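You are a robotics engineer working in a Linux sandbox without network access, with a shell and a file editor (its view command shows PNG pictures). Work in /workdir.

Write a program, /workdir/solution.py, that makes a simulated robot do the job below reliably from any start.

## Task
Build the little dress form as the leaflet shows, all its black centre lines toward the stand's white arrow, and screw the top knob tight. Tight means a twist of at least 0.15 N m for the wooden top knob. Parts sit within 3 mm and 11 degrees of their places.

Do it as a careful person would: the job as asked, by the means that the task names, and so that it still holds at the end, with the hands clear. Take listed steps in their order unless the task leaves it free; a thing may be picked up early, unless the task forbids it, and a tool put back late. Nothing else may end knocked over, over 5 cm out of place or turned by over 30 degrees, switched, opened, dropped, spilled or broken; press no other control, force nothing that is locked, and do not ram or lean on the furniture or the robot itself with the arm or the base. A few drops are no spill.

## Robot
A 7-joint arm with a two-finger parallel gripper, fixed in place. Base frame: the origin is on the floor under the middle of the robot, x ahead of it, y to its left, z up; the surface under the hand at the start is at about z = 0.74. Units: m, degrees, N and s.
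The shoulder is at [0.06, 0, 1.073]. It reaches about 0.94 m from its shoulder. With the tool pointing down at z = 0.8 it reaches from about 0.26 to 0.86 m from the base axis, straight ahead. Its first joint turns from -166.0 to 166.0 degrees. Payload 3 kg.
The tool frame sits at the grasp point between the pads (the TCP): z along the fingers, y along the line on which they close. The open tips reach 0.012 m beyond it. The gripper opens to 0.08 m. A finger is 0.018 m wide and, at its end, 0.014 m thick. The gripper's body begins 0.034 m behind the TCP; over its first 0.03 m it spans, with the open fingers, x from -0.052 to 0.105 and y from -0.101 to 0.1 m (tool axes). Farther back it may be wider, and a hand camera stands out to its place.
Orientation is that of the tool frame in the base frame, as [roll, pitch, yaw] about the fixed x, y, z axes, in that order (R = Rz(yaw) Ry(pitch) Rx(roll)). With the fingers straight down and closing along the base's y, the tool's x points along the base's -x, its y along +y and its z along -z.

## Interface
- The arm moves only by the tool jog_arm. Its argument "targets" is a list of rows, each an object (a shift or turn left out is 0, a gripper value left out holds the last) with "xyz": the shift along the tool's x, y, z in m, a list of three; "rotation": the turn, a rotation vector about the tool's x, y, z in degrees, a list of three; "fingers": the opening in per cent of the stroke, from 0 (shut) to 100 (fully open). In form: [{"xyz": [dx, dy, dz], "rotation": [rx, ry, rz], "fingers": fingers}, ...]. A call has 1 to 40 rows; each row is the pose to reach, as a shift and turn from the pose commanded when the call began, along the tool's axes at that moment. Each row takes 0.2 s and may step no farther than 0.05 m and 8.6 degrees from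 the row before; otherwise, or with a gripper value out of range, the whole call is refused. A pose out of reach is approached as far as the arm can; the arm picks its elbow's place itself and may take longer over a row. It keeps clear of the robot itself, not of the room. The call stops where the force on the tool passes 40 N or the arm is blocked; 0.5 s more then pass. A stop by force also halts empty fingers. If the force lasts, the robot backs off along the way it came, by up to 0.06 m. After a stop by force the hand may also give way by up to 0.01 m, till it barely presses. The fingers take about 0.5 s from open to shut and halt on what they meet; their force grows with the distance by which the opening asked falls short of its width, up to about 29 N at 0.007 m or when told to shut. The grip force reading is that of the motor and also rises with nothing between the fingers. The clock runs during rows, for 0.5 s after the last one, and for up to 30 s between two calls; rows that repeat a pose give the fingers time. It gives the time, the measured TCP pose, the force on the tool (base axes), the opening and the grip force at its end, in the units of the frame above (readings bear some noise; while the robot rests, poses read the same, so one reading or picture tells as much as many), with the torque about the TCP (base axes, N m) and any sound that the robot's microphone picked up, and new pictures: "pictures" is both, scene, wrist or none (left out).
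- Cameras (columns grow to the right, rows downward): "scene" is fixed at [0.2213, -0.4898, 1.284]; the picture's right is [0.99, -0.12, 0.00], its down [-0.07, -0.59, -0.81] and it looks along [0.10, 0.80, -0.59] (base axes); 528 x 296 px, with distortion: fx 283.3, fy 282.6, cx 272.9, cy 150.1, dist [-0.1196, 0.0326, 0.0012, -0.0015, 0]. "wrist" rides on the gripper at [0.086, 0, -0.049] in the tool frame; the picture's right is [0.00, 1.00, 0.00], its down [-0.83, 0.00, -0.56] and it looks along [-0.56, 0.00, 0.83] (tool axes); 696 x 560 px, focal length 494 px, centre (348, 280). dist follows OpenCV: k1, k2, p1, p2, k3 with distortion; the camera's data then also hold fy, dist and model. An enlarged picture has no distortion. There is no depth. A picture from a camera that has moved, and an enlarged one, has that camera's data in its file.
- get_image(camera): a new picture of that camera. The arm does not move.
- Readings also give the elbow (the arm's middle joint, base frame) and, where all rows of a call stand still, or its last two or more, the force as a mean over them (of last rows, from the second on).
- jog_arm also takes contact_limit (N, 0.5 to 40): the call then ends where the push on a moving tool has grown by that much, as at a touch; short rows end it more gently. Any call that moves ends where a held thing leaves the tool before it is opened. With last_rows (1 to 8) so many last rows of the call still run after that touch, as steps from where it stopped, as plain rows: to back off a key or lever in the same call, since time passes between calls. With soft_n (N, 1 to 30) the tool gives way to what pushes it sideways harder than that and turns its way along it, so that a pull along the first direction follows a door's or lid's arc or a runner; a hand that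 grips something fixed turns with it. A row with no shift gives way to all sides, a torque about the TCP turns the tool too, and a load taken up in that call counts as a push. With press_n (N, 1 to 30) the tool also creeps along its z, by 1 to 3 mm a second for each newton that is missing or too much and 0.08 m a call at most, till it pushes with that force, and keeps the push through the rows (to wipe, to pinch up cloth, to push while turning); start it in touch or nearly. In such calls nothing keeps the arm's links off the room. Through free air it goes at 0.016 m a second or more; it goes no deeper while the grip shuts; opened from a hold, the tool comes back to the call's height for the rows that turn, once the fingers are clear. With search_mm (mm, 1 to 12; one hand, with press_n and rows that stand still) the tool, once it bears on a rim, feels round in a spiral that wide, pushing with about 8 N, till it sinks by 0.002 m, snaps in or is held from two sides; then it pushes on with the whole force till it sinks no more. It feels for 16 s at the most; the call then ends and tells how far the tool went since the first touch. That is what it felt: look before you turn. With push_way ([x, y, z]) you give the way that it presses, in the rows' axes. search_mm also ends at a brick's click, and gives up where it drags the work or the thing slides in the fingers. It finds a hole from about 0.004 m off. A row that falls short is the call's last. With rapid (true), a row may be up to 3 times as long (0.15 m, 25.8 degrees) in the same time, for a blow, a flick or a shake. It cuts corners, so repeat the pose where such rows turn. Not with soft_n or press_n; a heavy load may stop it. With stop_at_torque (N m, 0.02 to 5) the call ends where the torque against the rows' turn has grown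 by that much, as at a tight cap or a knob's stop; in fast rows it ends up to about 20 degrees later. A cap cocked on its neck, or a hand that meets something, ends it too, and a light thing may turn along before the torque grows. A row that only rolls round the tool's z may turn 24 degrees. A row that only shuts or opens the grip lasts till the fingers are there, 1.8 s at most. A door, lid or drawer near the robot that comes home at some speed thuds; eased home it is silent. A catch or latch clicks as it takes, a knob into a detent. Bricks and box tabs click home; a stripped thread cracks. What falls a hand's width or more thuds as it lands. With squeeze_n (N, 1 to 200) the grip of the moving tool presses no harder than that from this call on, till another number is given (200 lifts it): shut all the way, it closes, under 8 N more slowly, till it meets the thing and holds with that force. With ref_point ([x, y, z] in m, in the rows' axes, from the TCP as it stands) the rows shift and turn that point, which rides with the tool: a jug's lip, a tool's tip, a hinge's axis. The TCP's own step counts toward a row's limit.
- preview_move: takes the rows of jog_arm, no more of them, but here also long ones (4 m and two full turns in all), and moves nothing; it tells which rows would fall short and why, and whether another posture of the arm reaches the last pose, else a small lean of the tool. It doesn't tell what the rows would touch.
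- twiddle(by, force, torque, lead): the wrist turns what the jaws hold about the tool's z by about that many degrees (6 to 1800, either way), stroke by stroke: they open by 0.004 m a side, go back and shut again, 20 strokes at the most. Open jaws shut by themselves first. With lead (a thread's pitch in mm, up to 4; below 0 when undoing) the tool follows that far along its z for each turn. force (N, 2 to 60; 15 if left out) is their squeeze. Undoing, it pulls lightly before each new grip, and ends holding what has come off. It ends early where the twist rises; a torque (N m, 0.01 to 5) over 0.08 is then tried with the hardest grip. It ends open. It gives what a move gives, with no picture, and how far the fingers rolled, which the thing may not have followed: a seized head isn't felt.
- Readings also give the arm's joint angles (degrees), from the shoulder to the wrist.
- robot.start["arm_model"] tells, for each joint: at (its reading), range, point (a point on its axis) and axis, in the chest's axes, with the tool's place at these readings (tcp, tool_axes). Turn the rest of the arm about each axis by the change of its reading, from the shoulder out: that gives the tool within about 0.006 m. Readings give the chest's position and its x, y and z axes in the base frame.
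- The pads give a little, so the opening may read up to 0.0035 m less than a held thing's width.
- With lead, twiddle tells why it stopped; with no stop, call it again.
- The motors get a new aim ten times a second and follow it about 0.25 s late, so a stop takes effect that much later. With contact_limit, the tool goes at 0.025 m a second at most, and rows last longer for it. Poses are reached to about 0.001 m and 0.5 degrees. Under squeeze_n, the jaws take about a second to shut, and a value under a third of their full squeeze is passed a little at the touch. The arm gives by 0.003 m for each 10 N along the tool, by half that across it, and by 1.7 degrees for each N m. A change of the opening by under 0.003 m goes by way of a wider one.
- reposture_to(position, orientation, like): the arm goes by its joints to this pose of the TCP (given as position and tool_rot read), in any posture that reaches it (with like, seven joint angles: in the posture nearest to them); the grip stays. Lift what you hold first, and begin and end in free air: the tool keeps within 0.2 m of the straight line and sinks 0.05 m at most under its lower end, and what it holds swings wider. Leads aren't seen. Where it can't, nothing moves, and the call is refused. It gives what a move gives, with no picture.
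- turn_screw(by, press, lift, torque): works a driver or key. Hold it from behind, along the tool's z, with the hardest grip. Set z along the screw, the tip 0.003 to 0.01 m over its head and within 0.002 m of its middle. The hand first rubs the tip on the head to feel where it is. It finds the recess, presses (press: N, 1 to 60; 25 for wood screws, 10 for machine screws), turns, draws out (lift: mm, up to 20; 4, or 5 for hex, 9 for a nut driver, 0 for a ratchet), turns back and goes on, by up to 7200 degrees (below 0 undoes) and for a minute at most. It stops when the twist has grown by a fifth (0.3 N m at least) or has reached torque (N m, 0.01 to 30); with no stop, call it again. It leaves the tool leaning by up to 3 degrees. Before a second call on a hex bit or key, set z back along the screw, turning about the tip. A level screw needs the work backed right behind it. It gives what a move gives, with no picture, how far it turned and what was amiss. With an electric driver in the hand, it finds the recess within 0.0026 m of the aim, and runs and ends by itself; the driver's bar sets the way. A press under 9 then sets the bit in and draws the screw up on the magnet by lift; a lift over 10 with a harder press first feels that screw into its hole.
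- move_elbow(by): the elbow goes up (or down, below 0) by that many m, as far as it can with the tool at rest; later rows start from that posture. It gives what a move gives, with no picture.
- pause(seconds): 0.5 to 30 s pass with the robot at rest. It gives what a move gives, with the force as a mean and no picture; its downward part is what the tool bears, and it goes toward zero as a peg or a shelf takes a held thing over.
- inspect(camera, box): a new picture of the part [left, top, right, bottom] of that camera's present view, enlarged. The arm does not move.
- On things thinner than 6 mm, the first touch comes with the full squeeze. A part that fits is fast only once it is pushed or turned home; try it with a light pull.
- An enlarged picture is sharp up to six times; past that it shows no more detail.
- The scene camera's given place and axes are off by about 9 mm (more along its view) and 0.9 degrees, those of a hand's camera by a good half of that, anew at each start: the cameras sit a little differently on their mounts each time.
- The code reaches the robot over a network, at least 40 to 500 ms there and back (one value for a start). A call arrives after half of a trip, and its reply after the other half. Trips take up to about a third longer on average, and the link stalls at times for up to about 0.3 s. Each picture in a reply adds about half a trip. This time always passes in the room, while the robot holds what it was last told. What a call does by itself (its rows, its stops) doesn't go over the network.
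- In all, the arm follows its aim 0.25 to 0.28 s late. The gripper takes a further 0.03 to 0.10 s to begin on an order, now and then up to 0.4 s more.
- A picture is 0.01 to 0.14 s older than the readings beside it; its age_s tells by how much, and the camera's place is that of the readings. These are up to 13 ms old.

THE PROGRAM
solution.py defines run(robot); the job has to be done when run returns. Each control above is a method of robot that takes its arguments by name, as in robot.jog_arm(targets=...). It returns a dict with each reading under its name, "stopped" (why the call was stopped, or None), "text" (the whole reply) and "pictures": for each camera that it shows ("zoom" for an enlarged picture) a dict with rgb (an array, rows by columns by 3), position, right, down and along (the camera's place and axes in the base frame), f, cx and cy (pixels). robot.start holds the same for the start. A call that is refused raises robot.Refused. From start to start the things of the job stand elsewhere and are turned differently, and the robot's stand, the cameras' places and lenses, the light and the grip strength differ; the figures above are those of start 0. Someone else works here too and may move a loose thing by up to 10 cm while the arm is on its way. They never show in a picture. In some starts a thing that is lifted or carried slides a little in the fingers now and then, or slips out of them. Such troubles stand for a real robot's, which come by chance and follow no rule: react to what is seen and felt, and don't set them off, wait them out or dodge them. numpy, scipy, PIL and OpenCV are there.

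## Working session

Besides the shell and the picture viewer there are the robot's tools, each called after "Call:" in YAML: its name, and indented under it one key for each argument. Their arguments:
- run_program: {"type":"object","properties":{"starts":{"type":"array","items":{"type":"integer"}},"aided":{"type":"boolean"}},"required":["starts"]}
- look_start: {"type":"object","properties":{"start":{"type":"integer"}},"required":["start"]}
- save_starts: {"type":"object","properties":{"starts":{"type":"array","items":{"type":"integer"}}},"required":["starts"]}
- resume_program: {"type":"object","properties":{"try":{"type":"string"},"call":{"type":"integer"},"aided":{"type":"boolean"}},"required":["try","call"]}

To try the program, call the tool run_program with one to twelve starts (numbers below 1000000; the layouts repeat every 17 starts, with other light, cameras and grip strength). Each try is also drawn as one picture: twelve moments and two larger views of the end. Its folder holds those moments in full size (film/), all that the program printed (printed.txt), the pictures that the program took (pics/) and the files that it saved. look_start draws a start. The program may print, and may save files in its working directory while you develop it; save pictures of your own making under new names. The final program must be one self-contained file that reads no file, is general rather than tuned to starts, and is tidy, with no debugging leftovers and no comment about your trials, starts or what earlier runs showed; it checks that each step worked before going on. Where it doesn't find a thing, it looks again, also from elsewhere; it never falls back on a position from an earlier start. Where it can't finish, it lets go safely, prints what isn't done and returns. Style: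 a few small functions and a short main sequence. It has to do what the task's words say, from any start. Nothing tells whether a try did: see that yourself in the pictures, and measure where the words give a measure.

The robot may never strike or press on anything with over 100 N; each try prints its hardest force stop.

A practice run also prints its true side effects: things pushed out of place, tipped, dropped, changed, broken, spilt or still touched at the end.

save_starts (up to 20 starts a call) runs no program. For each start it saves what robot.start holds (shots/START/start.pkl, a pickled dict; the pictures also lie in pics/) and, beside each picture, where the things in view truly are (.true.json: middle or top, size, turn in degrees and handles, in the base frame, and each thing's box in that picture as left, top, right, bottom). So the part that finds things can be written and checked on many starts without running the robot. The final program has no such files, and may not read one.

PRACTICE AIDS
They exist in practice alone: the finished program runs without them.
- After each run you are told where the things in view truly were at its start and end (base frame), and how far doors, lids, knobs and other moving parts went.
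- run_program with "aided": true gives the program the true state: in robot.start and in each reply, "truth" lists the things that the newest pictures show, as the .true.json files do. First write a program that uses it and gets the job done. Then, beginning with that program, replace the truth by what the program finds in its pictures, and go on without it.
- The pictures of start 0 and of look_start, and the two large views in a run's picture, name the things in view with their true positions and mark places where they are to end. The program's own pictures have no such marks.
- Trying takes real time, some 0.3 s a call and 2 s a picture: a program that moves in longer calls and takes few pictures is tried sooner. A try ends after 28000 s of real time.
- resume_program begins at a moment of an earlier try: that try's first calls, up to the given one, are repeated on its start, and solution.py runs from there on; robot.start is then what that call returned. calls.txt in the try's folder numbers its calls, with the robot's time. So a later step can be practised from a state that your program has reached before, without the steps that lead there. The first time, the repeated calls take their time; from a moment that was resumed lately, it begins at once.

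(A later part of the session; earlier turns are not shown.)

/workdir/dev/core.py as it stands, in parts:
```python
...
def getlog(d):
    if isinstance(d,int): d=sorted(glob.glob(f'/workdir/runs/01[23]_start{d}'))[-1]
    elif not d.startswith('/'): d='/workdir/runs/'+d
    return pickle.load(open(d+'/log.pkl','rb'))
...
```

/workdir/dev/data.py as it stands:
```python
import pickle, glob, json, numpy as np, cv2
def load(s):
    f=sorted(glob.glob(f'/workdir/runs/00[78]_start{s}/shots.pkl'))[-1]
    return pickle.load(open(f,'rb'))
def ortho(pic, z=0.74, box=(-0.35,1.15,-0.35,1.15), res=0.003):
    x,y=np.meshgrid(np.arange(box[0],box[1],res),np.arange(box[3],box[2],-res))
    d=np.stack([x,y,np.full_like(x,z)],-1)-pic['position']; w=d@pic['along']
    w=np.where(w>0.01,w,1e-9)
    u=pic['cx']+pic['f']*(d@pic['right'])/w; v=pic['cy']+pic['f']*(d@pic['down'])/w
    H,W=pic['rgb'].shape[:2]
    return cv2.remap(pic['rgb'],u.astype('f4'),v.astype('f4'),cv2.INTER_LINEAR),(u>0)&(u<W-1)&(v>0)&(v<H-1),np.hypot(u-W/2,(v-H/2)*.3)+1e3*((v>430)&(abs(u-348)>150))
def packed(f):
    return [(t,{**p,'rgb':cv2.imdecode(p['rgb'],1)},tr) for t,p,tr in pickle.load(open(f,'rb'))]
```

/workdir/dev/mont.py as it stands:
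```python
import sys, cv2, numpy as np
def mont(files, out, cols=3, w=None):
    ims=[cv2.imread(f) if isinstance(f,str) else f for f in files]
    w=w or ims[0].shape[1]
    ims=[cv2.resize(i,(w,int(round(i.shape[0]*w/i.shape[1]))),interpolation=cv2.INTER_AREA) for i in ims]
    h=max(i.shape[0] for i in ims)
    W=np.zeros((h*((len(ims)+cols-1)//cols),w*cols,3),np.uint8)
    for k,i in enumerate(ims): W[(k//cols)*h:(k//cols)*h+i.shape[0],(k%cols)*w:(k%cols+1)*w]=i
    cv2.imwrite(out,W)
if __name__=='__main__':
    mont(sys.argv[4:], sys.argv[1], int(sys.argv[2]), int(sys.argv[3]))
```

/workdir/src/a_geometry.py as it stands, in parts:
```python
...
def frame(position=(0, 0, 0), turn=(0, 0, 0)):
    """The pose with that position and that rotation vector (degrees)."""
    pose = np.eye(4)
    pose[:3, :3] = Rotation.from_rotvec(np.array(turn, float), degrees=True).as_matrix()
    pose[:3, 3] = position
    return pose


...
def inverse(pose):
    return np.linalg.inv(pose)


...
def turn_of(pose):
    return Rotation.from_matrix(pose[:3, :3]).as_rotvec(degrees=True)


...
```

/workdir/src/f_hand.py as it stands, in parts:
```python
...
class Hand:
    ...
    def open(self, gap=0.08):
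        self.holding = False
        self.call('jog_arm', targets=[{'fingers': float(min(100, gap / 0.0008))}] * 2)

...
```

```bash
cd /workdir; cut -c1-215 runs/016_start51/printed.txt | sed -n 1,400p | grep -v "jog_arm {} p" | sed -n 1,95p
```

```text
  mount [ 2.94 -4.01  9.51] [-0.1   0.23  0.57] 9 views [0.67]
  e0 #20 confirm brass ring v[6, 7, 8] ok 0.59 (577.4,186.3,748.0) yaw -50.6 tilt 0.0 step [-0.5 -0.4  0. ] [0. 0. 0.] | err [-0.6 -0.7] dz -0.0 dyaw -89.6 ttilt 0
  e1 #20 confirm steel ring v[6, 7, 8] ok 0.60 (622.0,131.7,748.0) yaw -50.6 tilt 0.0 step [ 0.5 -0.6  0. ] [0. 0. 0.] | err [-1.  -1.3] dz -0.0 dyaw -89.6 ttilt 0
  missing True
  mount [ 3.29 -3.61  7.23] [-0.13  0.17  0.6 ] 9 views [0.75, 0.77, 0.78, 0.64, 0.76, 0.72, 0.74, 0.71, 0.74, 0.84]
  e2 survey 39s table (666.0,-234.0,740.0) yaw 45.0 tilt 0.0 [0.585 1.386]
  e3 #24 confirm brass ring v[9] ok 0.61 (578.9,186.0,748.0) yaw -50.6 tilt 0.0 step [0.3 0.6 0. ] [0. 0. 0.] | err [ 0.9 -1. ] dz 0.0 dyaw -89.6 ttilt 0
  e4 #26 confirm brass ring v[10] ok 0.51 (577.9,186.8,748.0) yaw -50.6 tilt 0.0 step [-1.3 -0.2  0. ] [0. 0. 0.] | err [-0.1 -0.2] dz 0.0 dyaw -89.6 ttilt 0
    #32 t=98 jog_arm {'contact_limit': 4} p=[577.5, 186.6, 756.3] F=[-0.5, -0.2, -0.2] M=[-0.03, 0.01, 0.04] gap=0.061 j7=51.6 stop=None
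  e5 #37 confirm brass ring v[11] ok 0.42 (353.4,223.5,1002.4) yaw -70.0 tilt 0.4 step [ 2.6  0.6 -2.2] [ 0. -0. -0.] | err [ 1.4 -2.5] dz -1.6 dyaw -90.0 ttilt 0
  e6 #37 confirm stand v[11] ok 0.67 (352.8,224.9,740.0) yaw -69.3 tilt 0.0 step [0.5 0.1 0. ] [0.  0.  0.5] | err [ 0.8 -1.1] dz 0.0 dyaw 0.7 ttilt 0
    #42 t=112 jog_arm {'contact_limit': 3} p=[351.5, 227.5, 977.9] F=[0.4, 0.6, 0.3] M=[0.0, -0.02, -0.02] gap=0.043 j7=89.3 stop=stopped in row 2: the force on the tool changed by as much as was asked; the commande
    #43 t=118 jog_arm {'press_n': 4, 'search_mm': 3} p=[351.6, 226.6, 954.5] F=[0.2, 1.0, 0.0] M=[-0.03, -0.01, 0.01] gap=0.043 j7=89.2 stop=stopped in row 3: it sank and bears again, or is held from two sides; the 
  e7 #48 confirm stand v[12] ok 0.68 (352.7,225.1,740.0) yaw -69.6 tilt 0.0 step [0.2 0.1 0. ] [0.  0.  0.2] | err [ 0.7 -0.9] dz 0.0 dyaw 0.4 ttilt 0
  e8 #48 confirm brass ring v[12] ok 0.67 (352.5,224.9,786.1) yaw -69.6 tilt 0.0 step [ 0.1 -0.3 -3.9] [ 0.  0. -0.] | err [ 0.5 -1.1] dz -3.9 dyaw -90.6 ttilt 0
  e9 #54 confirm stand v[13, 14, 15] ok 0.65 (352.6,225.3,740.0) yaw -69.9 tilt 0.0 step [-0.2 -0.1  0. ] [ 0.   0.  -0.3] | err [ 0.6 -0.7] dz 0.0 dyaw 0.1 ttilt 0
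  e10 #54 confirm brass ring v[13, 14, 15] ok 0.58 (352.2,225.4,788.7) yaw -69.9 tilt 0.0 step [-0.2 -0.3 -1.3] [0. 0. 0.] | err [ 0.2 -0.6] dz -1.3 dyaw -90.9 ttilt 0
  e11 #57 confirm hip v[16] ok 0.76 (340.7,418.6,740.0) yaw 143.6 tilt 0.0 step [0.3 0.3 0. ] [ 0.   0.  -0.3] | err [-0.3 -1.4] dz 0.0 dyaw -0.4 ttilt 0
  e12 #59 confirm hip v[17] ok 0.59 (340.9,419.2,740.0) yaw 142.9 tilt 0.0 step [ 0.3 -0.6  0. ] [ 0.   0.  -0.7] | err [-0.1 -0.8] dz 0.0 dyaw -1.1 ttilt 0
    #65 t=152 jog_arm {'contact_limit': 4} p=[340.4, 420.3, 769.8] F=[0.3, -0.1, 0.1] M=[-0.01, 0.01, 0.05] gap=0.0719 j7=-200.0 stop=None
  e13 #71 confirm hip v[18] ok 0.64 (353.8,223.9,1000.2) yaw -72.8 tilt 0.2 step [ 2.   1.1 -3.9] [ 0.   0.  -2.6] | err [ 1.8 -1.1] dz -0.8 dyaw -2.8 ttilt 0
  e14 #71 confirm stand v[18] ok 0.66 (353.2,225.7,740.0) yaw -71.0 tilt 0.0 step [-0.1  0.7  0. ] [ 0.   0.  -1.1] | err [ 1.2 -0.3] dz 0.0 dyaw -1.0 ttilt 0
    #76 t=171 jog_arm {'contact_limit': 3} p=[350.9, 226.0, 1002.9] F=[0.1, 0.7, -0.4] M=[0.06, -0.04, -0.04] gap=0.0532 j7=19.7 stop=stopped in row 1: the force on the tool changed by as much as was asked; the comm
    #77 t=180 jog_arm {'press_n': 4, 'search_mm': 3} p=[351.9, 225.9, 954.4] F=[0.0, 0.5, -0.3] M=[0.05, -0.04, 0.02] gap=0.0532 j7=19.5 stop=stopped in row 3: it sank and bears again, or is held from two sides; the
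  e15 #82 confirm stand v[19] ok 0.72 (352.8,225.5,740.0) yaw -70.4 tilt 0.0 step [-0.1  0.3  0. ] [ 0.   0.  -0.5] | err [ 0.8 -0.5] dz 0.0 dyaw -0.4 ttilt 0
  e16 #82 confirm hip v[19] ok 0.80 (353.0,225.3,793.6) yaw -68.4 tilt 0.0 step [ 0.2  0.2 -2.4] [0. 0. 2.] | err [ 1.  -0.7] dz -2.4 dyaw -0.4 ttilt 0
  e17 #85 confirm waist v[20] ok 0.76 (496.0,73.0,740.0) yaw -38.5 tilt 0.0 step [0.1 0.2 0. ] [0. 0. 0.] | err [ 0. -1.] dz 0.0 dyaw 0.5 ttilt 0
  e18 #87 confirm waist v[21] ok 0.59 (496.1,72.8,740.0) yaw -39.5 tilt 0.0 step [ 0.2 -0.1  0. ] [ 0.  0. -1.] | err [ 0.1 -1.2] dz 0.0 dyaw -0.5 ttilt 0
    #93 t=200 jog_arm {'contact_limit': 4} p=[495.7, 72.4, 765.7] F=[0.4, 0.1, 0.7] M=[0.0, 0.01, -0.01] gap=0.0665 j7=-65.0 stop=None
  e19 #98 confirm waist v[22] ok 0.62 (354.5,224.1,1005.0) yaw -71.5 tilt 0.1 step [1.1 1.7 0.9] [ 0.  -0.  -0.8] | err [ 0.5 -0.9] dz 0.0 dyaw -2.5 ttilt 0
  e20 #98 confirm stand v[22] ok 0.76 (353.2,225.7,740.0) yaw -70.6 tilt 0.0 step [-0.1  0.4  0. ] [ 0.   0.  -0.2] | err [ 1.2 -0.3] dz 0.0 dyaw -0.6 ttilt 0
    #100 t=212 jog_arm {'contact_limit': 3} p=[351.3, 226.4, 994.7] F=[-0.3, -0.3, 0.2] M=[-0.03, 0.0, 0.02] gap=0.0493 j7=22.2 stop=stopped in row 2: the force on the tool changed by as much as was asked; the comma
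    #101 t=220 jog_arm {'press_n': 4, 'search_mm': 3} p=[351.0, 225.8, 954.5] F=[0.4, 0.1, 0.6] M=[0.01, -0.02, 0.01] gap=0.0493 j7=21.9 stop=stopped in row 3: it sank and bears again, or is held from two sides; the
  e21 #106 confirm stand v[23] ok 0.72 (352.8,225.3,740.0) yaw -70.5 tilt 0.0 step [ 0.2 -0.   0. ] [ 0.   0.  -0.1] | err [ 0.8 -0.7] dz 0.0 dyaw -0.5 ttilt 0
  e22 #106 confirm waist v[23] ok 0.71 (352.7,225.0,831.1) yaw -68.2 tilt 0.0 step [ 0.3 -0.2 -0.9] [0.  0.  2.2] | err [ 0.7 -1. ] dz -0.9 dyaw 0.8 ttilt 0
  e23 #109 confirm rib v[24] ok 0.77 (197.9,372.8,740.0) yaw -132.3 tilt 0.0 step [-0.1  0.   0. ] [ 0.   0.  -0.2] | err [ 0.9 -1.2] dz 0.0 dyaw -0.3 ttilt 0
  e24 #111 confirm rib v[25] ok 0.63 (197.7,373.1,740.0) yaw -131.6 tilt 0.0 step [-0.1 -0.3  0. ] [0.  0.  0.7] | err [ 0.7 -0.9] dz 0.0 dyaw 0.4 ttilt 0
    #117 t=242 jog_arm {'contact_limit': 4} p=[196.6, 372.1, 761.8] F=[0.7, -0.6, -0.5] M=[-0.01, 0.0, 0.01] gap=0.0713 j7=-77.8 stop=None
  e25 #122 confirm rib v[26] ok 0.48 (354.4,223.8,1005.3) yaw -65.5 tilt 0.1 step [2.2 1.4 1.5] [ 0.  -0.   5.1] | err [ 2.4 -1.2] dz 1.3 dyaw 5.5 ttilt 0
  e26 #122 confirm stand v[26] ok 0.52 (352.4,225.3,740.0) yaw -69.8 tilt 0.0 step [-0.2 -0.4  0. ] [0.  0.  0.6] | err [ 0.4 -0.7] dz 0.0 dyaw 0.2 ttilt 0
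    #127 t=257 jog_arm {'contact_limit': 3} p=[350.7, 227.6, 993.7] F=[0.2, -0.3, 2.0] M=[-0.04, -0.01, 0.02] gap=0.054 j7=-135.7 stop=stopped in row 2: the force on the tool changed by as much as was asked; the com
    #128 t=265 jog_arm {'press_n': 4, 'search_mm': 3} p=[352.6, 226.8, 991.8] F=[-0.8, -0.2, 1.0] M=[-0.03, 0.04, 0.01] gap=0.054 j7=-136.6 stop=stopped in row 3: it sank and bears again, or is held from two sides; 
    #133 t=275 jog_arm {'contact_limit': 3} p=[197.8, 373.3, 762.4] F=[-0.6, -0.5, -0.9] M=[0.02, -0.01, 0.0] gap=0.054 j7=-76.5 stop=None
rib: it does not go onto the post
  e27 #156 confirm neck v[33, 34, 35] ok 0.76 (437.3,449.7,740.0) yaw -125.8 tilt 0.0 step [-0.2  0.1  0. ] [0.  0.  1.8] | err [ 0.3 -1.3] dz 0.0 dyaw 0.2 ttilt 0
  e28 #156 confirm rib v[33, 34, 35] NO 0.07 (352.8,224.2,1005.3) yaw -66.6 tilt 0.1 step [-1.1 -1.3  0. ] [-0.  -0.  -1.1] | err [ 155.8 -148.8] dz 265.3 dyaw 66.4 ttilt 0
  e29 #156 confirm chest v[33, 34, 35] ok 0.78 (673.9,-53.9,740.0) yaw -153.9 tilt 0.0 step [-0.1 -0.1  0. ] [0.  0.  0.2] | err [-0.1 -0.9] dz 0.0 dyaw 0.1 ttilt 0
  e30 #156 confirm stand v[33, 34, 35] ok 0.63 (352.5,225.2,740.0) yaw -70.0 tilt 0.0 step [-0.  -0.4  0. ] [0.  0.  0.5] | err [ 0.5 -0.8] dz 0.0 dyaw -0.0 ttilt 0
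  e31 #156 confirm shoulder v[33, 34, 35] ok 0.72 (495.8,335.0,740.0) yaw 1.5 tilt 0.0 step [ 0.  -0.1  0. ] [ 0.  0. -0.] | err [ 0.8 -1. ] dz 0.0 dyaw -0.5 ttilt 0
  e32 #156 confirm ring rest v[33, 34, 35] ok 0.77 (599.1,161.0,740.0) yaw -50.5 tilt 0.0 step [-0.2 -0.  -0. ] [0.  0.  0.1] | err [ 0.1 -1. ] dz 0.0 dyaw 0.5 ttilt 0
  e33 #156 confirm arm rest v[33, 34, 35] ok 0.71 (711.7,223.8,740.0) yaw 131.9 tilt 0.0 step [ 0.1 -0.   0. ] [ 0.  0. -0.]
  e34 #156 confirm knob v[33, 34, 35] ok 0.75 (206.1,528.1,740.0) yaw 54.2 tilt 0.0 step [ 0.5 -0.3  0. ] [ 0.  0. -0.] | err [ 1.1 -0.9] dz 0.0 dyaw 58.2 ttilt 0
  e35 #156 confirm steel ring v[33, 34, 35] ok 0.66 (622.9,131.5,748.0) yaw -50.5 tilt 0.0 step [-0.1  0.2  0. ] [ 0.  0. -0.] | err [-0.1 -1.5] dz -0.0 dyaw -89.5 ttilt 0
  missing True
  mount [ 3.63 -3.51  7.11] [-0.12  0.14  0.56] 9 views [0.77, 0.79, 0.79, 0.64, 0.72, 0.77, 0.71, 0.73]
  e36 survey 8s table (666.3,-234.2,740.0) yaw 45.1 tilt 0.0 [0.586 1.593]
  e37 #160 confirm rib v[36] ok 0.77 (198.0,372.2,740.0) yaw -133.3 tilt 0.0 step [-0.3  0.   0. ] [ 0.   0.  -0.2] | err [ 1.  -0.8] dz 0.0 dyaw -0.3 ttilt 0
  e38 #162 confirm rib v[37] ok 0.67 (197.6,372.7,740.0) yaw -133.4 tilt 0.0 step [-0.1 -0.6  0. ] [-0.  -0.  -0.1] | err [ 0.6 -0.3] dz 0.0 dyaw -0.4 ttilt 0
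    #167 t=358 jog_arm {'contact_limit': 4} p=[197.3, 373.1, 762.0] F=[0.2, 0.5, 0.4] M=[-0.03, 0.0, 0.03] gap=0.071 j7=98.8 stop=None
  e39 #172 confirm rib v[38] ok 0.57 (353.5,225.0,1004.2) yaw -69.7 tilt 0.3 step [ 0.3  0.3 -0.4] [ 0.  -0.   0.3] | err [0.5 0. ] dz -0.8 dyaw 0.3 ttilt 0
  e40 #172 confirm stand v[38] ok 0.73 (352.8,225.8,740.0) yaw -70.8 tilt 0.0 step [-0.4  0.4  0. ] [ 0.   0.  -0.5] | err [ 0.8 -0.2] dz 0.0 dyaw -0.8 ttilt 0
    #177 t=372 jog_arm {'contact_limit': 3} p=[352.4, 225.4, 992.2] F=[-0.3, 0.9, 0.7] M=[0.03, 0.06, 0.0] gap=0.0538 j7=16.0 stop=stopped in row 2: the force on the tool changed by as much as was asked; the command
    #178 t=380 jog_arm {'press_n': 4, 'search_mm': 3} p=[352.5, 226.4, 954.2] F=[0.3, 0.7, 1.2] M=[0.03, 0.04, 0.01] gap=0.0538 j7=17.2 stop=stopped in row 3: it sank and bears again, or is held from two sides; the 
  e41 #183 confirm stand v[39] ok 0.71 (352.8,225.3,740.0) yaw -70.6 tilt 0.0 step [0.1 0.3 0. ] [ 0.   0.  -0.3] | err [ 0.8 -0.7] dz 0.0 dyaw -0.6 ttilt 0
  e42 #183 confirm rib v[39] ok 0.82 (352.9,225.8,862.3) yaw -69.8 tilt 0.0 step [-0.4  0.3 -1.7] [0.  0.  0.8] | err [ 0.9 -1.2] dz -1.7 dyaw 0.2 ttilt 0
  e43 #186 confirm chest v[40] ok 0.80 (674.2,-54.0,740.0) yaw -153.6 tilt 0.0 step [-0.1  0.2  0. ] [0.  0.  0.3] | err [ 0.2 -1. ] dz 0.0 dyaw 0.4 ttilt 0
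  e44 #188 confirm chest v[41] ok 0.70 (674.0,-53.2,740.0) yaw -153.9 tilt 0.0 step [-0.1 -0.7  0. ] [ 0.   0.  -0.3] | err [-0.  -0.2] dz 0.0 dyaw 0.1 ttilt 0
    #194 t=402 jog_arm {'contact_limit': 4} p=[674.6, -53.7, 765.3] F=[-0.5, 0.0, -0.1] M=[-0.04, 0.0, -0.02] gap=0.074 j7=48.5 stop=None
  e45 #199 confirm chest v[42] ok 0.65 (353.4,224.4,1003.4) yaw -72.5 tilt 0.1 step [ 1.6 -0.3 -0.4] [ 0.   0.  -2.1] | err [ 1.4 -1.6] dz -0.6 dyaw -2.5 ttilt 0
  e46 #199 confirm stand v[42] ok 0.70 (352.6,225.5,740.0) yaw -70.6 tilt 0.0 step [-0.3 -0.2  0. ] [ 0.  0. -0.] | err [ 0.6 -0.5] dz 0.0 dyaw -0.6 ttilt 0
    #203 t=416 jog_arm {'contact_limit': 3} p=[352.5, 226.9, 995.9] F=[-0.1, -0.2, -1.2] M=[0.03, -0.02, 0.04] gap=0.0566 j7=16.8 stop=stopped in row 2: the force on the tool changed by as much as was asked; the com
    #204 t=423 jog_arm {'press_n': 4, 'search_mm': 3} p=[352.8, 226.6, 954.6] F=[0.1, 0.0, -0.3] M=[0.03, 0.01, -0.01] gap=0.0566 j7=16.3 stop=stopped in row 3: it sank and bears again, or is held from two sides; th
  e47 #209 confirm stand v[43] ok 0.66 (352.6,225.9,740.0) yaw -70.5 tilt 0.0 step [-0.6  0.   0. ] [0.  0.  0.1] | err [ 0.6 -0.1] dz 0.0 dyaw -0.5 ttilt 0
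  e48 #209 confirm chest v[43] ok 0.80 (352.9,226.2,890.8) yaw -70.0 tilt 0.0 step [-0.2  0.3 -1.2] [0.  0.  0.5] | err [0.9 0.2] dz -1.2 dyaw 0.0 ttilt 0
  e49 #212 confirm shoulder v[44] ok 0.69 (495.6,335.3,740.0) yaw 1.5 tilt 0.0 step [-0.1  0.2  0. ] [ 0.  0. -0.] | err [ 0.6 -0.7] dz 0.0 dyaw -0.5 ttilt 0
  e50 #214 confirm shoulder v[45] ok 0.61 (495.6,335.6,740.0) yaw 1.4 tilt 0.0 step [-0.   0.3  0. ] [ 0.   0.  -0.1] | err [ 0.6 -0.4] dz 0.0 dyaw -0.6 ttilt 0
    #220 t=445 jog_arm {'contact_limit': 4} p=[495.9, 335.9, 757.0] F=[0.1, -0.7, 0.4] M=[0.0, -0.03, -0.01] gap=0.0687 j7=-44.8 stop=None
  e51 #225 confirm shoulder v[46] ok 0.60 (354.5,225.2,1003.5) yaw -70.3 tilt 0.2 step [ 0.8  1.4 -0.7] [-0. -0. -0.] | err [ 1.5 -0.8] dz -0.5 dyaw -0.3 ttilt 1
  e52 #225 confirm stand v[46] ok 0.69 (352.7,225.6,740.0) yaw -70.8 tilt 0.0 step [ 0.3 -0.1  0. ] [ 0.   0.  -0.3] | err [ 0.7 -0.4] dz 0.0 dyaw -0.8 ttilt 0
    #230 t=460 jog_arm {'contact_limit': 3} p=[350.6, 226.4, 987.6] F=[0.0, 0.1, -0.6] M=[0.01, -0.02, 0.02] gap=0.0508 j7=16.1 stop=stopped in row 2: the force on the tool changed by as much as was asked; the comma
    #231 t=466 jog_arm {'press_n': 4, 'search_mm': 3} p=[351.6, 226.1, 954.2] F=[0.5, 0.3, 0.1] M=[-0.03, -0.01, 0.02] gap=0.0508 j7=15.9 stop=stopped in row 3: it sank and bears again, or is held from two sides; th
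  e53 #236 confirm stand v[47] ok 0.69 (352.3,225.6,740.0) yaw -70.2 tilt 0.0 step [ 0.2 -0.4  0. ] [0.  0.  0.3] | err [ 0.3 -0.4] dz 0.0 dyaw -0.2 ttilt 0
  e54 #236 confirm shoulder v[47] ok 0.64 (352.7,225.8,922.9) yaw -70.1 tilt 0.0 step [-0.   0.5 -1.1] [0.  0.  0.2] | err [ 0.7 -0.2] dz -1.1 dyaw -0.1 ttilt 0
  e55 #239 confirm neck v[48] ok 0.76 (437.3,450.0,740.0) yaw -125.8 tilt 0.0 step [-0.2 -0.1  0. ] [0.  0.  0.3] | err [ 0.3 -1. ] dz 0.0 dyaw 0.2 ttilt 0
  e56 #241 confirm neck v[49] ok 0.69 (436.8,450.2,740.0) yaw -125.5 tilt 0.0 step [ 0.1 -0.5  0. ] [0.  0.  0.3] | err [-0.2 -0.8] dz 0.0 dyaw 0.5 ttilt 0
    #247 t=487 jog_arm {'contact_limit': 4} p=[437.2, 450.3, 756.4] F=[0.1, -0.4, 0.1] M=[0.04, -0.01, -0.01] gap=0.0469 j7=-1.3 stop=None
  e57 #252 confirm neck v[50] ok 0.57 (352.7,224.8,1005.5) yaw -71.9 tilt 0.3 step [1.9 0.5 2.2] [-0.   0.  -1.5] | err [ 0.7 -2.2] dz 1.5 dyaw -0.9 ttilt 1
  e58 #252 confirm stand v[50] ok 0.61 (352.2,226.0,740.0) yaw -70.5 tilt 0.0 step [-0.3  0.  -0. ] [ 0.   0.  -0.3] | err [ 0.2 -0. ] dz -0.0 dyaw -0.5 ttilt 0
    #257 t=502 jog_arm {'contact_limit': 3} p=[350.6, 227.2, 987.3] F=[0.4, -0.3, -0.2] M=[0.01, 0.0, -0.02] gap=0.0323 j7=-71.1 stop=stopped in row 2: the force on the tool changed by as much as was asked; the comm
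    #258 t=507 jog_arm {'press_n': 4, 'search_mm': 3} p=[352.2, 225.7, 970.5] F=[0.7, -0.3, 1.1] M=[0.04, 0.02, -0.01] gap=0.0323 j7=-71.5 stop=stopped in row 3: it sank and bears again, or is held from two sides; t
  e59 #263 confirm stand v[51] ok 0.64 (351.8,225.6,740.0) yaw -70.3 tilt 0.0 step [-0.1 -0.4  0. ] [ 0.   0.  -0.1] | err [-0.2 -0.4] dz 0.0 dyaw -0.3 ttilt 0
  e60 #263 confirm neck v[51] ok 0.73 (352.0,226.3,952.6) yaw -69.8 tilt 0.0 step [-0.6  0.4 -1.4] [0.  0.  0.5] | err [-0.  -0.7] dz -1.4 dyaw 0.2 ttilt 0
  e61 #267 confirm steel ring v[52] ok 0.65 (623.1,132.0,748.0) yaw -50.6 tilt 0.0 step [-0.2  0.4  0. ] [ 0.  0. -0.] | err [ 0.1 -1. ] dz -0.0 dyaw -89.6 ttilt 0
  e62 #269 confirm steel ring v[53] ok 0.46 (622.7,133.7,748.0) yaw -50.6 tilt 0.0 step [-1.6  0.8  0. ] [0. 0. 0.] | err [-0.3  0.7] dz -0.0 dyaw -89.6 ttilt 0
    #272 t=529 jog_arm {'contact_limit': 4} p=[622.0, 133.5, 755.6] F=[-0.5, 0.3, 1.0] M=[-0.03, 0.02, 0.02] gap=0.0463 j7=59.9 stop=None
```

```bash
cd /workdir && cut -c1-260 runs/016_start51/printed.txt | sed -n '/e62 /,/e68 /p'; echo; cut -c1-330 runs/016_start55/printed.txt | grep -n -v "^  e.*v\[[0-9]*, " | grep -A32 "confirm steel ring v\[[0-9]*\] " | sed -n 1,60p
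```

```text
  e62 #269 confirm steel ring v[53] ok 0.46 (622.7,133.7,748.0) yaw -50.6 tilt 0.0 step [-1.6  0.8  0. ] [0. 0. 0.] | err [-0.3  0.7] dz -0.0 dyaw -89.6 ttilt 0
    #270 t=526 jog_arm {} p=[623.1, 132.0, 800.1] F=[1.0, -0.1, 0.7] M=[0.01, 0.01, 0.0] gap=0.0463 j7=60.7 stop=None
    #272 t=529 jog_arm {'contact_limit': 4} p=[622.0, 133.5, 755.6] F=[-0.5, 0.3, 1.0] M=[-0.03, 0.02, 0.02] gap=0.0463 j7=59.9 stop=None
    #273 t=530 jog_arm {} p=[621.9, 133.5, 755.6] F=[0.2, 0.6, 0.2] M=[0.0, 0.03, -0.04] gap=0.0291 j7=59.9 stop=None
  e63 #277 confirm steel ring v[54] NO 0.11 (364.6,222.8,1005.2) yaw -70.4 tilt 0.2 step [ 6.3 11.7  0.6] [-0. -0. -0.] | err [12.6 -1.2] dz 1.2 dyaw -90.4 ttilt 0
    #282 t=547 jog_arm {'contact_limit': 3} p=[623.1, 132.2, 755.6] F=[-0.7, -0.3, 0.5] M=[0.02, -0.01, 0.03] gap=0.0291 j7=59.8 stop=None
    #283 t=548 jog_arm {} p=[623.1, 132.2, 755.6] F=[-0.2, -0.4, 0.1] M=[0.03, -0.02, 0.02] gap=0.0458 j7=59.8 stop=None
steel ring: it lies badly in the fingers
  e64 #305 confirm steel ring v[61, 62, 63] NO 0.12 (352.2,223.0,1004.5) yaw -70.4 tilt 0.2 step [2.  0.1 0. ] [-0. -0. -0.] | err [-271.8   92. ] dz 256.5 dyaw -109.4 ttilt 0
  e65 #305 confirm stand v[61, 62, 63] ok 0.59 (352.1,225.0,740.0) yaw -69.9 tilt 0.0 step [0.6 0.1 0. ] [0.  0.  0.4] | err [ 0.1 -1. ] dz 0.0 dyaw 0.1 ttilt 0
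  e66 #305 confirm ring rest v[61, 62, 63] ok 0.76 (599.3,161.0,740.0) yaw -50.6 tilt 0.0 step [0.2 0.1 0. ] [ 0.  0. -0.] | err [ 0.3 -1. ] dz -0.0 dyaw 0.4 ttilt 0
  e67 #305 confirm arm rest v[61, 62, 63] ok 0.71 (711.8,223.8,740.0) yaw 131.9 tilt 0.0 step [-0.1 -0.   0. ] [0. 0. 0.]
  e68 #305 confirm knob v[61, 62, 63] ok 0.74 (206.2,528.2,740.0) yaw 126.5 tilt 0.0 step [-0.2 -0.6  0. ] [ 0.  0. -0.] | err [ 1.2 -0.8] dz 0.0 dyaw 130.5 ttilt 0

112:  e55 #229 confirm steel ring v[46] ok 0.78 (418.7,419.0,748.0) yaw -22.1 tilt 0.0 step [0.1 0.4 0. ] [ 0.  0. -0.] | err [-0.3  1. ] dz 0.0 dyaw -90.1 ttilt 0
113:  e56 #231 confirm steel ring v[47] ok 0.47 (417.9,419.4,748.0) yaw -22.1 tilt 0.0 step [-0.9  0.1  0. ] [0. 0. 0.] | err [-1.1  1.4] dz 0.0 dyaw -90.1 ttilt 0
114:    #232 t=556 jog_arm {} p=[420.4, 416.9, 800.3] F=[-0.7, 0.4, 0.1] M=[0.0, -0.01, 0.0] gap=0.0459 j7=85.3 stop=None
115:    #237 t=564 jog_arm {'contact_limit': 4} p=[416.8, 419.9, 755.7] F=[-0.2, 1.1, -0.7] M=[-0.01, 0.0, -0.03] gap=0.0459 j7=87.7 stop=None
116:    #238 t=565 jog_arm {} p=[416.6, 419.9, 755.9] F=[0.2, 0.1, 0.1] M=[0.0, 0.0, 0.01] gap=0.0293 j7=87.1 stop=None
117:    #239 t=568 jog_arm {} p=[420.6, 419.9, 919.8] F=[0.2, 1.4, 1.6] M=[-0.08, 0.01, 0.01] gap=0.0003 j7=77.7 stop=stopped in row 9: the held thing left the tool; the commanded pose is now the measured one
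118:steel ring: it slipped out of the fingers
124:  missing True
125:  mount [-0.14 -2.51  5.86] [-0.15 -0.32  0.39] 8 views [0.74, 0.84, 0.72, 0.73, 0.67]
126:  e62 survey 6s table (783.2,245.6,740.0) yaw 89.2 tilt 0.0 [0.59  1.318]
127:    #259 t=628 jog_arm {} p=[133.8, 452.0, 1079.7] F=[0.4, 0.1, 0.7] M=[-0.01, -0.01, -0.01] gap=0.0595 j7=-138.9 stop=None
128:  e63 #262 confirm steel ring v[56] ok 0.79 (422.0,421.1,748.0) yaw -17.7 tilt 0.0 step [0.2 0.3 0. ] [0. 0. 0.] | err [-0.   1.1] dz 0.0 dyaw -84.7 ttilt 0
129:  e64 #264 confirm steel ring v[57] ok 0.55 (421.5,419.8,748.0) yaw -17.7 tilt 0.0 step [-0.1 -1.3  0. ] [0. 0. 0.] | err [-0.5 -0.2] dz 0.0 dyaw -84.7 ttilt 0
130:    #265 t=642 jog_arm {} p=[425.3, 419.6, 802.8] F=[0.7, -0.5, -0.2] M=[0.0, 0.0, -0.05] gap=0.0457 j7=-19.1 stop=None
131:    #270 t=649 jog_arm {'contact_limit': 4} p=[421.1, 420.1, 756.2] F=[0.0, 0.0, 0.7] M=[-0.03, 0.01, 0.02] gap=0.0457 j7=-18.2 stop=None
132:    #271 t=650 jog_arm {} p=[421.1, 420.1, 756.3] F=[0.2, 0.4, 1.3] M=[-0.01, -0.02, -0.01] gap=0.0287 j7=-18.3 stop=None
133:  e65 #275 confirm steel ring v[58] ok 0.48 (158.0,467.6,1003.3) yaw -54.4 tilt 0.3 step [-0.3  3.7 -3. ] [ 0. -0.  0.] | err [2.  2.6] dz -1.7 dyaw -84.4 ttilt 2
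134:  e66 #275 confirm stand v[58] ok 0.57 (153.0,466.1,740.0) yaw -54.3 tilt 0.0 step [-0.2  0.   0. ] [0.  0.  0.2] | err [-1.   0.1] dz -0.0 dyaw 0.7 ttilt 0
135:    #280 t=665 jog_arm {'contact_limit': 3} p=[151.3, 462.8, 996.3] F=[-0.6, -0.2, 1.2] M=[0.0, -0.03, 0.0] gap=0.0287 j7=39.9 stop=stopped in row 1: the force on the tool changed by as much as was asked; the commanded pose now lies on the row's line, as far along as the tool got
136:    #281 t=671 jog_arm {'press_n': 4, 'search_mm': 3} p=[152.9, 464.8, 982.9] F=[0.0, -0.6, 1.0] M=[-0.01, 0.01, 0.03] gap=0.0291 j7=40.4 stop=stopped in row 3: it sank and bears again, or is held from two sides; the commanded pose is now the measured one
137:    #282 t=672 jog_arm {} p=[153.0, 464.8, 982.9] F=[-0.3, 0.2, -0.3] M=[0.01, -0.02, -0.04] gap=0.0462 j7=40.4 stop=None
138:  e67 #286 confirm stand v[59] ok 0.68 (153.0,466.1,740.0) yaw -54.4 tilt 0.0 step [-0.1  0.1  0. ] [0.  0.  0.1] | err [-1.   0.1] dz -0.0 dyaw 0.6 ttilt 0
139:  e68 #286 confirm steel ring v[59] ok 0.71 (154.5,466.9,968.9) yaw -54.4 tilt 0.0 step [ 0.2  1.7 -5.1] [0. 0. 0.] | err [0.5 1.9] dz -5.1 dyaw -84.4 ttilt 0
142:    #293 t=697 jog_arm {} p=[133.0, 449.1, 1078.0] F=[0.4, -0.1, -0.6] M=[-0.02, -0.01, 0.02] gap=0.0599 j7=-138.1 stop=None
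143:  e71 #295 confirm knob v[63] ok 0.73 (448.8,328.1,740.0) yaw -138.7 tilt 0.0 step [0.3 0.2 0. ] [0. 0. 0.] | err [-0.2  0.1] dz 0.0 dyaw -97.7 ttilt 0
144:  e72 #297 confirm knob v[64] ok 0.72 (448.6,328.8,740.0) yaw -138.7 tilt 0.0 step [-0.3 -0.6  0. ] [0. 0. 0.] | err [-0.4  0.8] dz 0.0 dyaw -97.7 ttilt 0
145:    #298 t=708 jog_arm {} p=[451.1, 327.5, 807.0] F=[0.1, 0.3, 0.3] M=[0.02, 0.02, 0.0] gap=0.0431 j7=-188.2 stop=None
146:    #303 t=716 jog_arm {'contact_limit': 4} p=[449.1, 329.4, 757.6] F=[0.6, -0.2, -0.5] M=[0.0, 0.0, -0.01] gap=0.0431 j7=-190.4 stop=None
147:    #304 t=717 jog_arm {} p=[449.0, 329.4, 757.7] F=[-0.4, 0.2, 0.5] M=[-0.01, 0.0, -0.01] gap=0.0258 j7=-190.4 stop=None
148:  e73 #309 confirm knob v[65] ok 0.75 (156.1,466.1,1006.4) yaw -24.6 tilt 0.1 step [2.7 0.2 0.9] [-0.  0.  0.] | err [ 2.1 -0.9] dz -2.6 dyaw -97.6 ttilt 0
149:  e74 #309 confirm stand v[65] ok 0.59 (152.8,466.2,740.0) yaw -54.6 tilt 0.0 step [-0.3 -0.2  0. ] [ 0.   0.  -0.1] | err [-1.2  0.2] dz -0.0 dyaw 0.4 ttilt 0
150:    #313 t=737 jog_arm {'contact_limit': 3} p=[150.5, 467.0, 1006.7] F=[0.3, 0.8, 1.0] M=[0.02, 0.0, 0.0] gap=0.0259 j7=100.0 stop=stopped in row 1: the force on the tool changed by as much as was asked; the commanded pose now lies on the row's line, as far along as the tool got
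151:    #314 t=755 twiddle {'by': 1800, 'lead': 1.0, 'torque': 0.25} p=[150.7, 466.6, 1003.8] F=[0.0, -1.1, 0.8] M=[0.01, 0.0, 0.03] gap=0.0 j7=-78.8 stop=the grip shut on nothing
152:    #315 t=757 twiddle {'by': 1800, 'lead': 1.0, 'torque': 0.25} p=[150.7, 466.6, 1003.8] F=[-0.6, 0.0, -0.9] M=[0.01, 0.01, 0.01] gap=0.0 j7=-78.8 stop=the jaws are shut, and hold nothing
153:    #316 t=759 twiddle {'by': 1800, 'lead': 1.0, 'torque': 0.25} p=[150.7, 466.6, 1003.8] F=[-0.5, 0.5, -0.2] M=[0.01, -0.04, 0.01] gap=0.0 j7=-78.8 stop=the jaws are shut, and hold nothing
154:    #317 t=762 twiddle {'by': 1800, 'lead': 1.0, 'torque': 0.25} p=[150.7, 466.6, 1003.8] F=[0.0, 0.2, 0.0] M=[0.0, -0.02, -0.02] gap=0.0 j7=-78.8 stop=the jaws are shut, and hold nothing
155:    #318 t=764 twiddle {'by': 1800, 'lead': 1.0, 'torque': 0.25} p=[150.7, 466.6, 1003.8] F=[1.0, -0.3, 0.1] M=[0.0, 0.0, 0.0] gap=0.0 j7=-78.8 stop=the jaws are shut, and hold nothing
156:    #319 t=767 twiddle {'by': 1800, 'lead': 1.0, 'torque': 0.25} p=[150.7, 466.6, 1003.8] F=[0.2, -0.1, 0.7] M=[-0.02, 0.0, -0.01] gap=0.0 j7=-78.8 stop=the jaws are shut, and hold nothing
157:knob: it does not come tight
164:  missing False
165:knob: the hand did not get through: None
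169:  missing True
170:  mount [-0.03 -2.2   5.9 ] [-0.13 -0.33  0.36] 8 views [0.74, 0.83, 0.57, 0.65]
171:  e85 survey 5s table (783.1,245.7,740.0) yaw 89.2 tilt 0.0 [0.59  1.326]
172:    #360 t=892 jog_arm {} p=[134.9, 450.8, 1080.2] F=[0.0, -0.7, 0.1] M=[0.01, 0.02, 0.01] gap=0.0598 j7=-110.5 stop=None
173:  e86 #363 confirm knob v[82] NO 0.00 (-21.1,597.7,740.0) yaw 21.6 tilt 0.0 step [-0. -0.  0.] [-0.  0. -0.] | err [ 0.9 -1.3] dz 4.0 dyaw -175.4 ttilt 90
174:    #364 t=903 jog_arm {} p=[-21.8, 598.3, 1074.7] F=[0.0, -0.1, 1.1] M=[0.02, -0.04, 0.03] gap=0.0598 j7=18.3 stop=None
175:  e87 #366 confirm knob v[83] NO 0.00 (-21.1,597.7,740.0) yaw 21.6 tilt 0.0 step [-0. -0.  0.] [ 0.  0. -0.] | err [ 0.9 -1.3] dz 4.0 dyaw -175.4 ttilt 90
176:    #367 t=909 jog_arm {} p=[-21.6, 597.3, 1073.4] F=[-0.1, 0.2, 0.1] M=[-0.02, -0.02, 0.0] gap=0.0598 j7=19.2 stop=None
177:  e88 #369 confirm knob v[84] NO 0.00 (-21.1,597.7,740.0) yaw 21.6 tilt 0.0 step [-0. -0.  0.] [ 0. -0. -0.] | err [ 0.9 -1.3] dz 4.0 dyaw -175.4 ttilt 90
178:knob: the knob is no longer where it was
183:  missing True
184:  mount [ 0.01 -2.1   5.96] [-0.11 -0.34  0.36] 8 views [0.75, 0.83, 0.58, 0.65]
185:  e93 survey 5s table (783.1,245.4,740.0) yaw 89.2 tilt 0.0 [0.59  1.234]
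186:    #389 t=974 jog_arm {} p=[134.2, 450.8, 1080.2] F=[0.4, 0.9, 0.3] M=[0.0, 0.01, 0.01] gap=0.0598 j7=-111.1 stop=None
```

```bash
cd /workdir && cat > dev/t.py <<'E'
exec(open('dev/core.py').read())
def P(r): return frame(r['position'],Rotation.from_euler('xyz',r['tool_rot'],degrees=True).as_rotvec(degrees=True))
L=getlog('016_start55'); C=P(L['start'])
for n,(c,a,r) in enumerate(L['calls'],1):
    M=P(r); mv=0
    if c=='jog_arm':
        row=a['targets'][-1]; C=C@frame(row.get('xyz',[0,0,0]),row.get('rotation',[0,0,0])); mv=np.linalg.norm(row.get('xyz',[0,0,0]))
    if n<75: print(n,len(a.get('targets',[])),f'{mv*1e3:6.1f}',np.round((M[:3,3]-C[:3,3])*1e3,1),np.round(turn_of(M@inverse(C)),2),[k for k in a if k!='targets'],(r['stopped'] or '')[-50:])
    if r['stopped'] or 'press_n' in a: C=M
print(L['calls'][30][2]['text'])
E
python3 dev/t.py
```

```text
1 17  544.5 [ 2.9 -3.   0.2] [ 0.06  0.21 -0.03] [] 
2 3    0.0 [ 2.6 -2.5  0.3] [-0.11  0.08 -0.07] ['pictures'] 
3 10  311.3 [-0.1 -0.6 -1.3] [ 0.04 -0.05  0.23] [] 
4 3    0.0 [-0.3 -0.1 -1.5] [ 0.04 -0.05  0.13] ['pictures'] 
5 10  304.0 [1.7 1.9 1.6] [-0.26 -0.14 -0.05] [] 
6 3    0.0 [2.2 1.8 1.5] [-0.26  0.05 -0.2 ] ['pictures'] 
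7 20  169.5 [-0.4  0.8 -0.3] [ 0.09 -0.22  0.07] [] 
8 5   44.7 [ 1.1  0.2 -0.2] [0.03 0.25 0.25] [] 
9 3    0.0 [ 1.1  0.1 -0.2] [0.02 0.16 0.02] ['pictures'] 
10 12  395.2 [-3.8  0.6  0.4] [ 0.06 -0.11  0.04] [] 
11 3    0.0 [-3.9  1.2  0.4] [-0.08 -0.12  0.1 ] ['pictures'] 
12 20  192.3 [-0.7  0.9  0.6] [ 0.03 -0.23  0.01] [] 
13 16  143.5 [ 1.  -1.1  0.4] [ 0.18 -0.07 -0.22] [] 
14 3    0.0 [ 1.4 -1.1  0.4] [ 0.09 -0.04  0.08] ['pictures'] 
15 16   44.9 [-1.5  0.   0.4] [ 0.1  -0.14  0.26] [] 
16 3    0.0 [-1.4 -0.1  0.5] [ 0.1  -0.14 -0.04] ['pictures'] 
17 17   43.4 [-0.9 -0.3  0.2] [-0.02  0.02  0.43] [] 
18 3    0.0 [-0.8 -0.2  0.3] [-0.02  0.02  0.13] ['pictures'] 
19 2    0.0 [-0.8 -0.2  0.3] [-0.02  0.02  0.13] [] 
20 20  130.7 [ 0.7  1.2 -0.5] [-0.06 -0.08 -0.05] [] 
21 13   89.7 [-0.4  0.3  0.7] [ 0.16 -0.06 -0.19] [] 
22 3    0.0 [-0.4  0.3  0.9] [ 0.16 -0.06  0.11] ['pictures'] 
23 11  275.8 [ 0.7  0.  -0.3] [-0.1  -0.17  0.26] [] 
24 3    0.0 [ 0.7  0.  -0.2] [-0.1  -0.17  0.26] ['pictures'] 
25 2    0.0 [ 0.6  0.  -0.2] [-0.1  -0.17  0.26] [] 
26 1    2.3 [ 0.6  0.  -0.1] [ 0.12 -0.15 -0.08] [] 
27 2   45.0 [0.5 1.3 0.3] [ 0.12 -0.15 -0.08] ['contact_limit'] 
28 1    0.0 [0.4 1.2 0.4] [ 0.12 -0.15 -0.08] [] 
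29 13  318.9 [ 1.8  2.8 -2.8] [-0.08  0.15  0.07] [] 
30 7  203.5 [-1.8  1.4  0.6] [ 0.06 -0.03  0.  ] [] 
31 3   66.5 [1.4 0.4 1.3] [ 0.15 -0.07 -0.07] [] 
32 3    0.0 [1.3 0.3 1.2] [ 0.06 -0.03 -0.07] ['pictures'] 
33 1   11.0 [2.2 0.4 0.1] [ 0.15 -0.07 -0.04] [] 
34 1    1.4 [1.7 1.3 0.9] [ 0.24 -0.11 -0.01] [] 
35 1    1.3 [ 0.7  0.7 -0. ] [ 0.33 -0.16  0.02] [] 
36 1    1.4 [1.  0.6 0.1] [-0.17  0.19 -0.05] [] 
37 2   41.3 [ 0.8  0.6 17.5] [-0.21  0.1   0.05] ['contact_limit'] es on the row's line, as far along as the tool got
38 3    0.0 [  1.2  -0.6 -24.8] [ 0.22  0.01 -0.1 ] ['press_n', 'search_mm', 'push_way']  sides; the commanded pose is now the measured one
39 2    0.0 [0. 0. 0.] [-0.  0.  0.] [] 
40 2   45.0 [-0.2  1.5 -0.2] [0. 0. 0.] [] 
41 4   75.6 [ 0.1 -1.7 -0.6] [ 0.09 -0.04 -0.  ] [] 
42 1   26.4 [-1.3 -1.6 -0.9] [-0.09  0.04  0.22] [] 
43 3    0.0 [-1.1 -1.5 -0.7] [-0.13 -0.05  0.12] ['pictures'] 
44 2    0.0 [-1.  -1.8 -0.6] [0.27 0.1  0.19] [] 
45 20  125.0 [-0.9 -0.6 -0.1] [ 0.34 -0.14  0.38] [] 
46 14   92.1 [ 0.3 -1.7 -0.5] [ 0.06 -0.28 -0.09] [] 
47 3    0.0 [ 0.3 -1.7 -0.6] [ 0.06 -0.28 -0.09] ['pictures'] 
48 10  259.6 [-0.3  0.1  0.3] [ 0.2  -0.28 -0.05] [] 
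49 3    0.0 [-0.2  0.1  0.4] [ 0.2  -0.28 -0.05] ['pictures'] 
50 2    0.0 [-0.2  0.1  0.4] [ 0.2  -0.28 -0.05] [] 
51 1    1.9 [ 0.5  0.1 -0. ] [ 0.21  0.15 -0.09] [] 
52 1    0.8 [ 0.7 -0.2 -0. ] [ 0.35  0.14 -0.13] [] 
53 2   45.0 [ 0.2 -1.1 -0.1] [ 0.35  0.14 -0.03] ['contact_limit'] 
54 1    0.0 [ 0.5 -1.3  0.1] [-0.08  0.01 -0.03] [] 
55 12  304.9 [ 2.  -2.8  0.3] [ 0.13 -0.06  0.01] [] 
56 20  148.4 [-0.5  0.  -0.8] [0.2  0.05 0.33] [] 
57 6   46.3 [ 0.2 -1.  -0.8] [ 0.04 -0.06  0.48] [] 
58 2   41.1 [-0.6  0.3  1.7] [-0.01 -0.34  0.03] [] 
59 3    0.0 [-0.6  0.2  1.6] [-0.07 -0.26  0.03] ['pictures'] 
60 1   12.4 [-1.  -0.8  0. ] [ 0.04 -0.07  0.1 ] [] 
61 1    1.9 [-0.5 -0.6  0. ] [0.1  0.21 0.17] [] 
62 1    0.5 [-0.1 -0.5  0. ] [ 0.4  -0.07  0.24] [] 
63 2   62.2 [ 0.6  0.6 36.8] [ 0.4  -0.07  0.24] ['contact_limit'] es on the row's line, as far along as the tool got
64 3    0.0 [ -0.3   0.2 -44.4] [-0.39 -0.13 -0.  ] ['press_n', 'search_mm', 'push_way']  sides; the commanded pose is now the measured one
65 2    0.0 [1.2 0.4 0. ] [-0. -0. -0.] [] 
66 2   45.0 [ 3.  -0.4  0.4] [-0.   0.  -0.1] [] 
67 4   75.2 [1.9 0.5 1. ] [-0.  0.  0.] [] 
68 1   22.5 [ 1.6 -1.2  1.4] [-0.22 -0.02  0.22] [] 
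69 3    0.0 [ 1.8 -1.3  1.2] [-0.17 -0.11  0.12] ['pictures'] 
70 2    0.0 [ 1.8 -1.3  1.1] [-0.17 -0.11  0.12] [] 
71 20  391.5 [-0.3 -0.4 -1. ] [-0.05  0.12  0.24] [] 
72 1   23.8 [ 0.5 -0.1  0.7] [0.05 0.02 0.27] [] 
73 3    0.0 [ 0.4 -0.1  0.4] [-0.05  0.02  0.07] ['pictures'] 
74 10  265.5 [ 3.   0.1 -0.9] [-0.15  0.12  0.  ] [] 
t: 111.9
position: [0.1563, 0.4651, 1.0122]
tool_rot: [179.9, 0.0, 155.1]
contact_force: [0.2, -0.5, -0.8]
moment: [-0.01, -0.01, 0.0]
finger_gap: 0.0444
grasp_force: 27.8
joint angles: [63.9, -8.4, 14.2, 137.3, 2.6, 50.8, 101.2]
elbow: [0.057, 0.0397, 1.3964]
joints allow a turn about the tool's z of: [20.0, -310.0]
chest position: [-0.0, -0.0, 1.073]
chest axes: [[1.0, 0.0, 0.0], [0.0, 1.0, 0.0001], [0.0, -0.0001, 1.0]]
```

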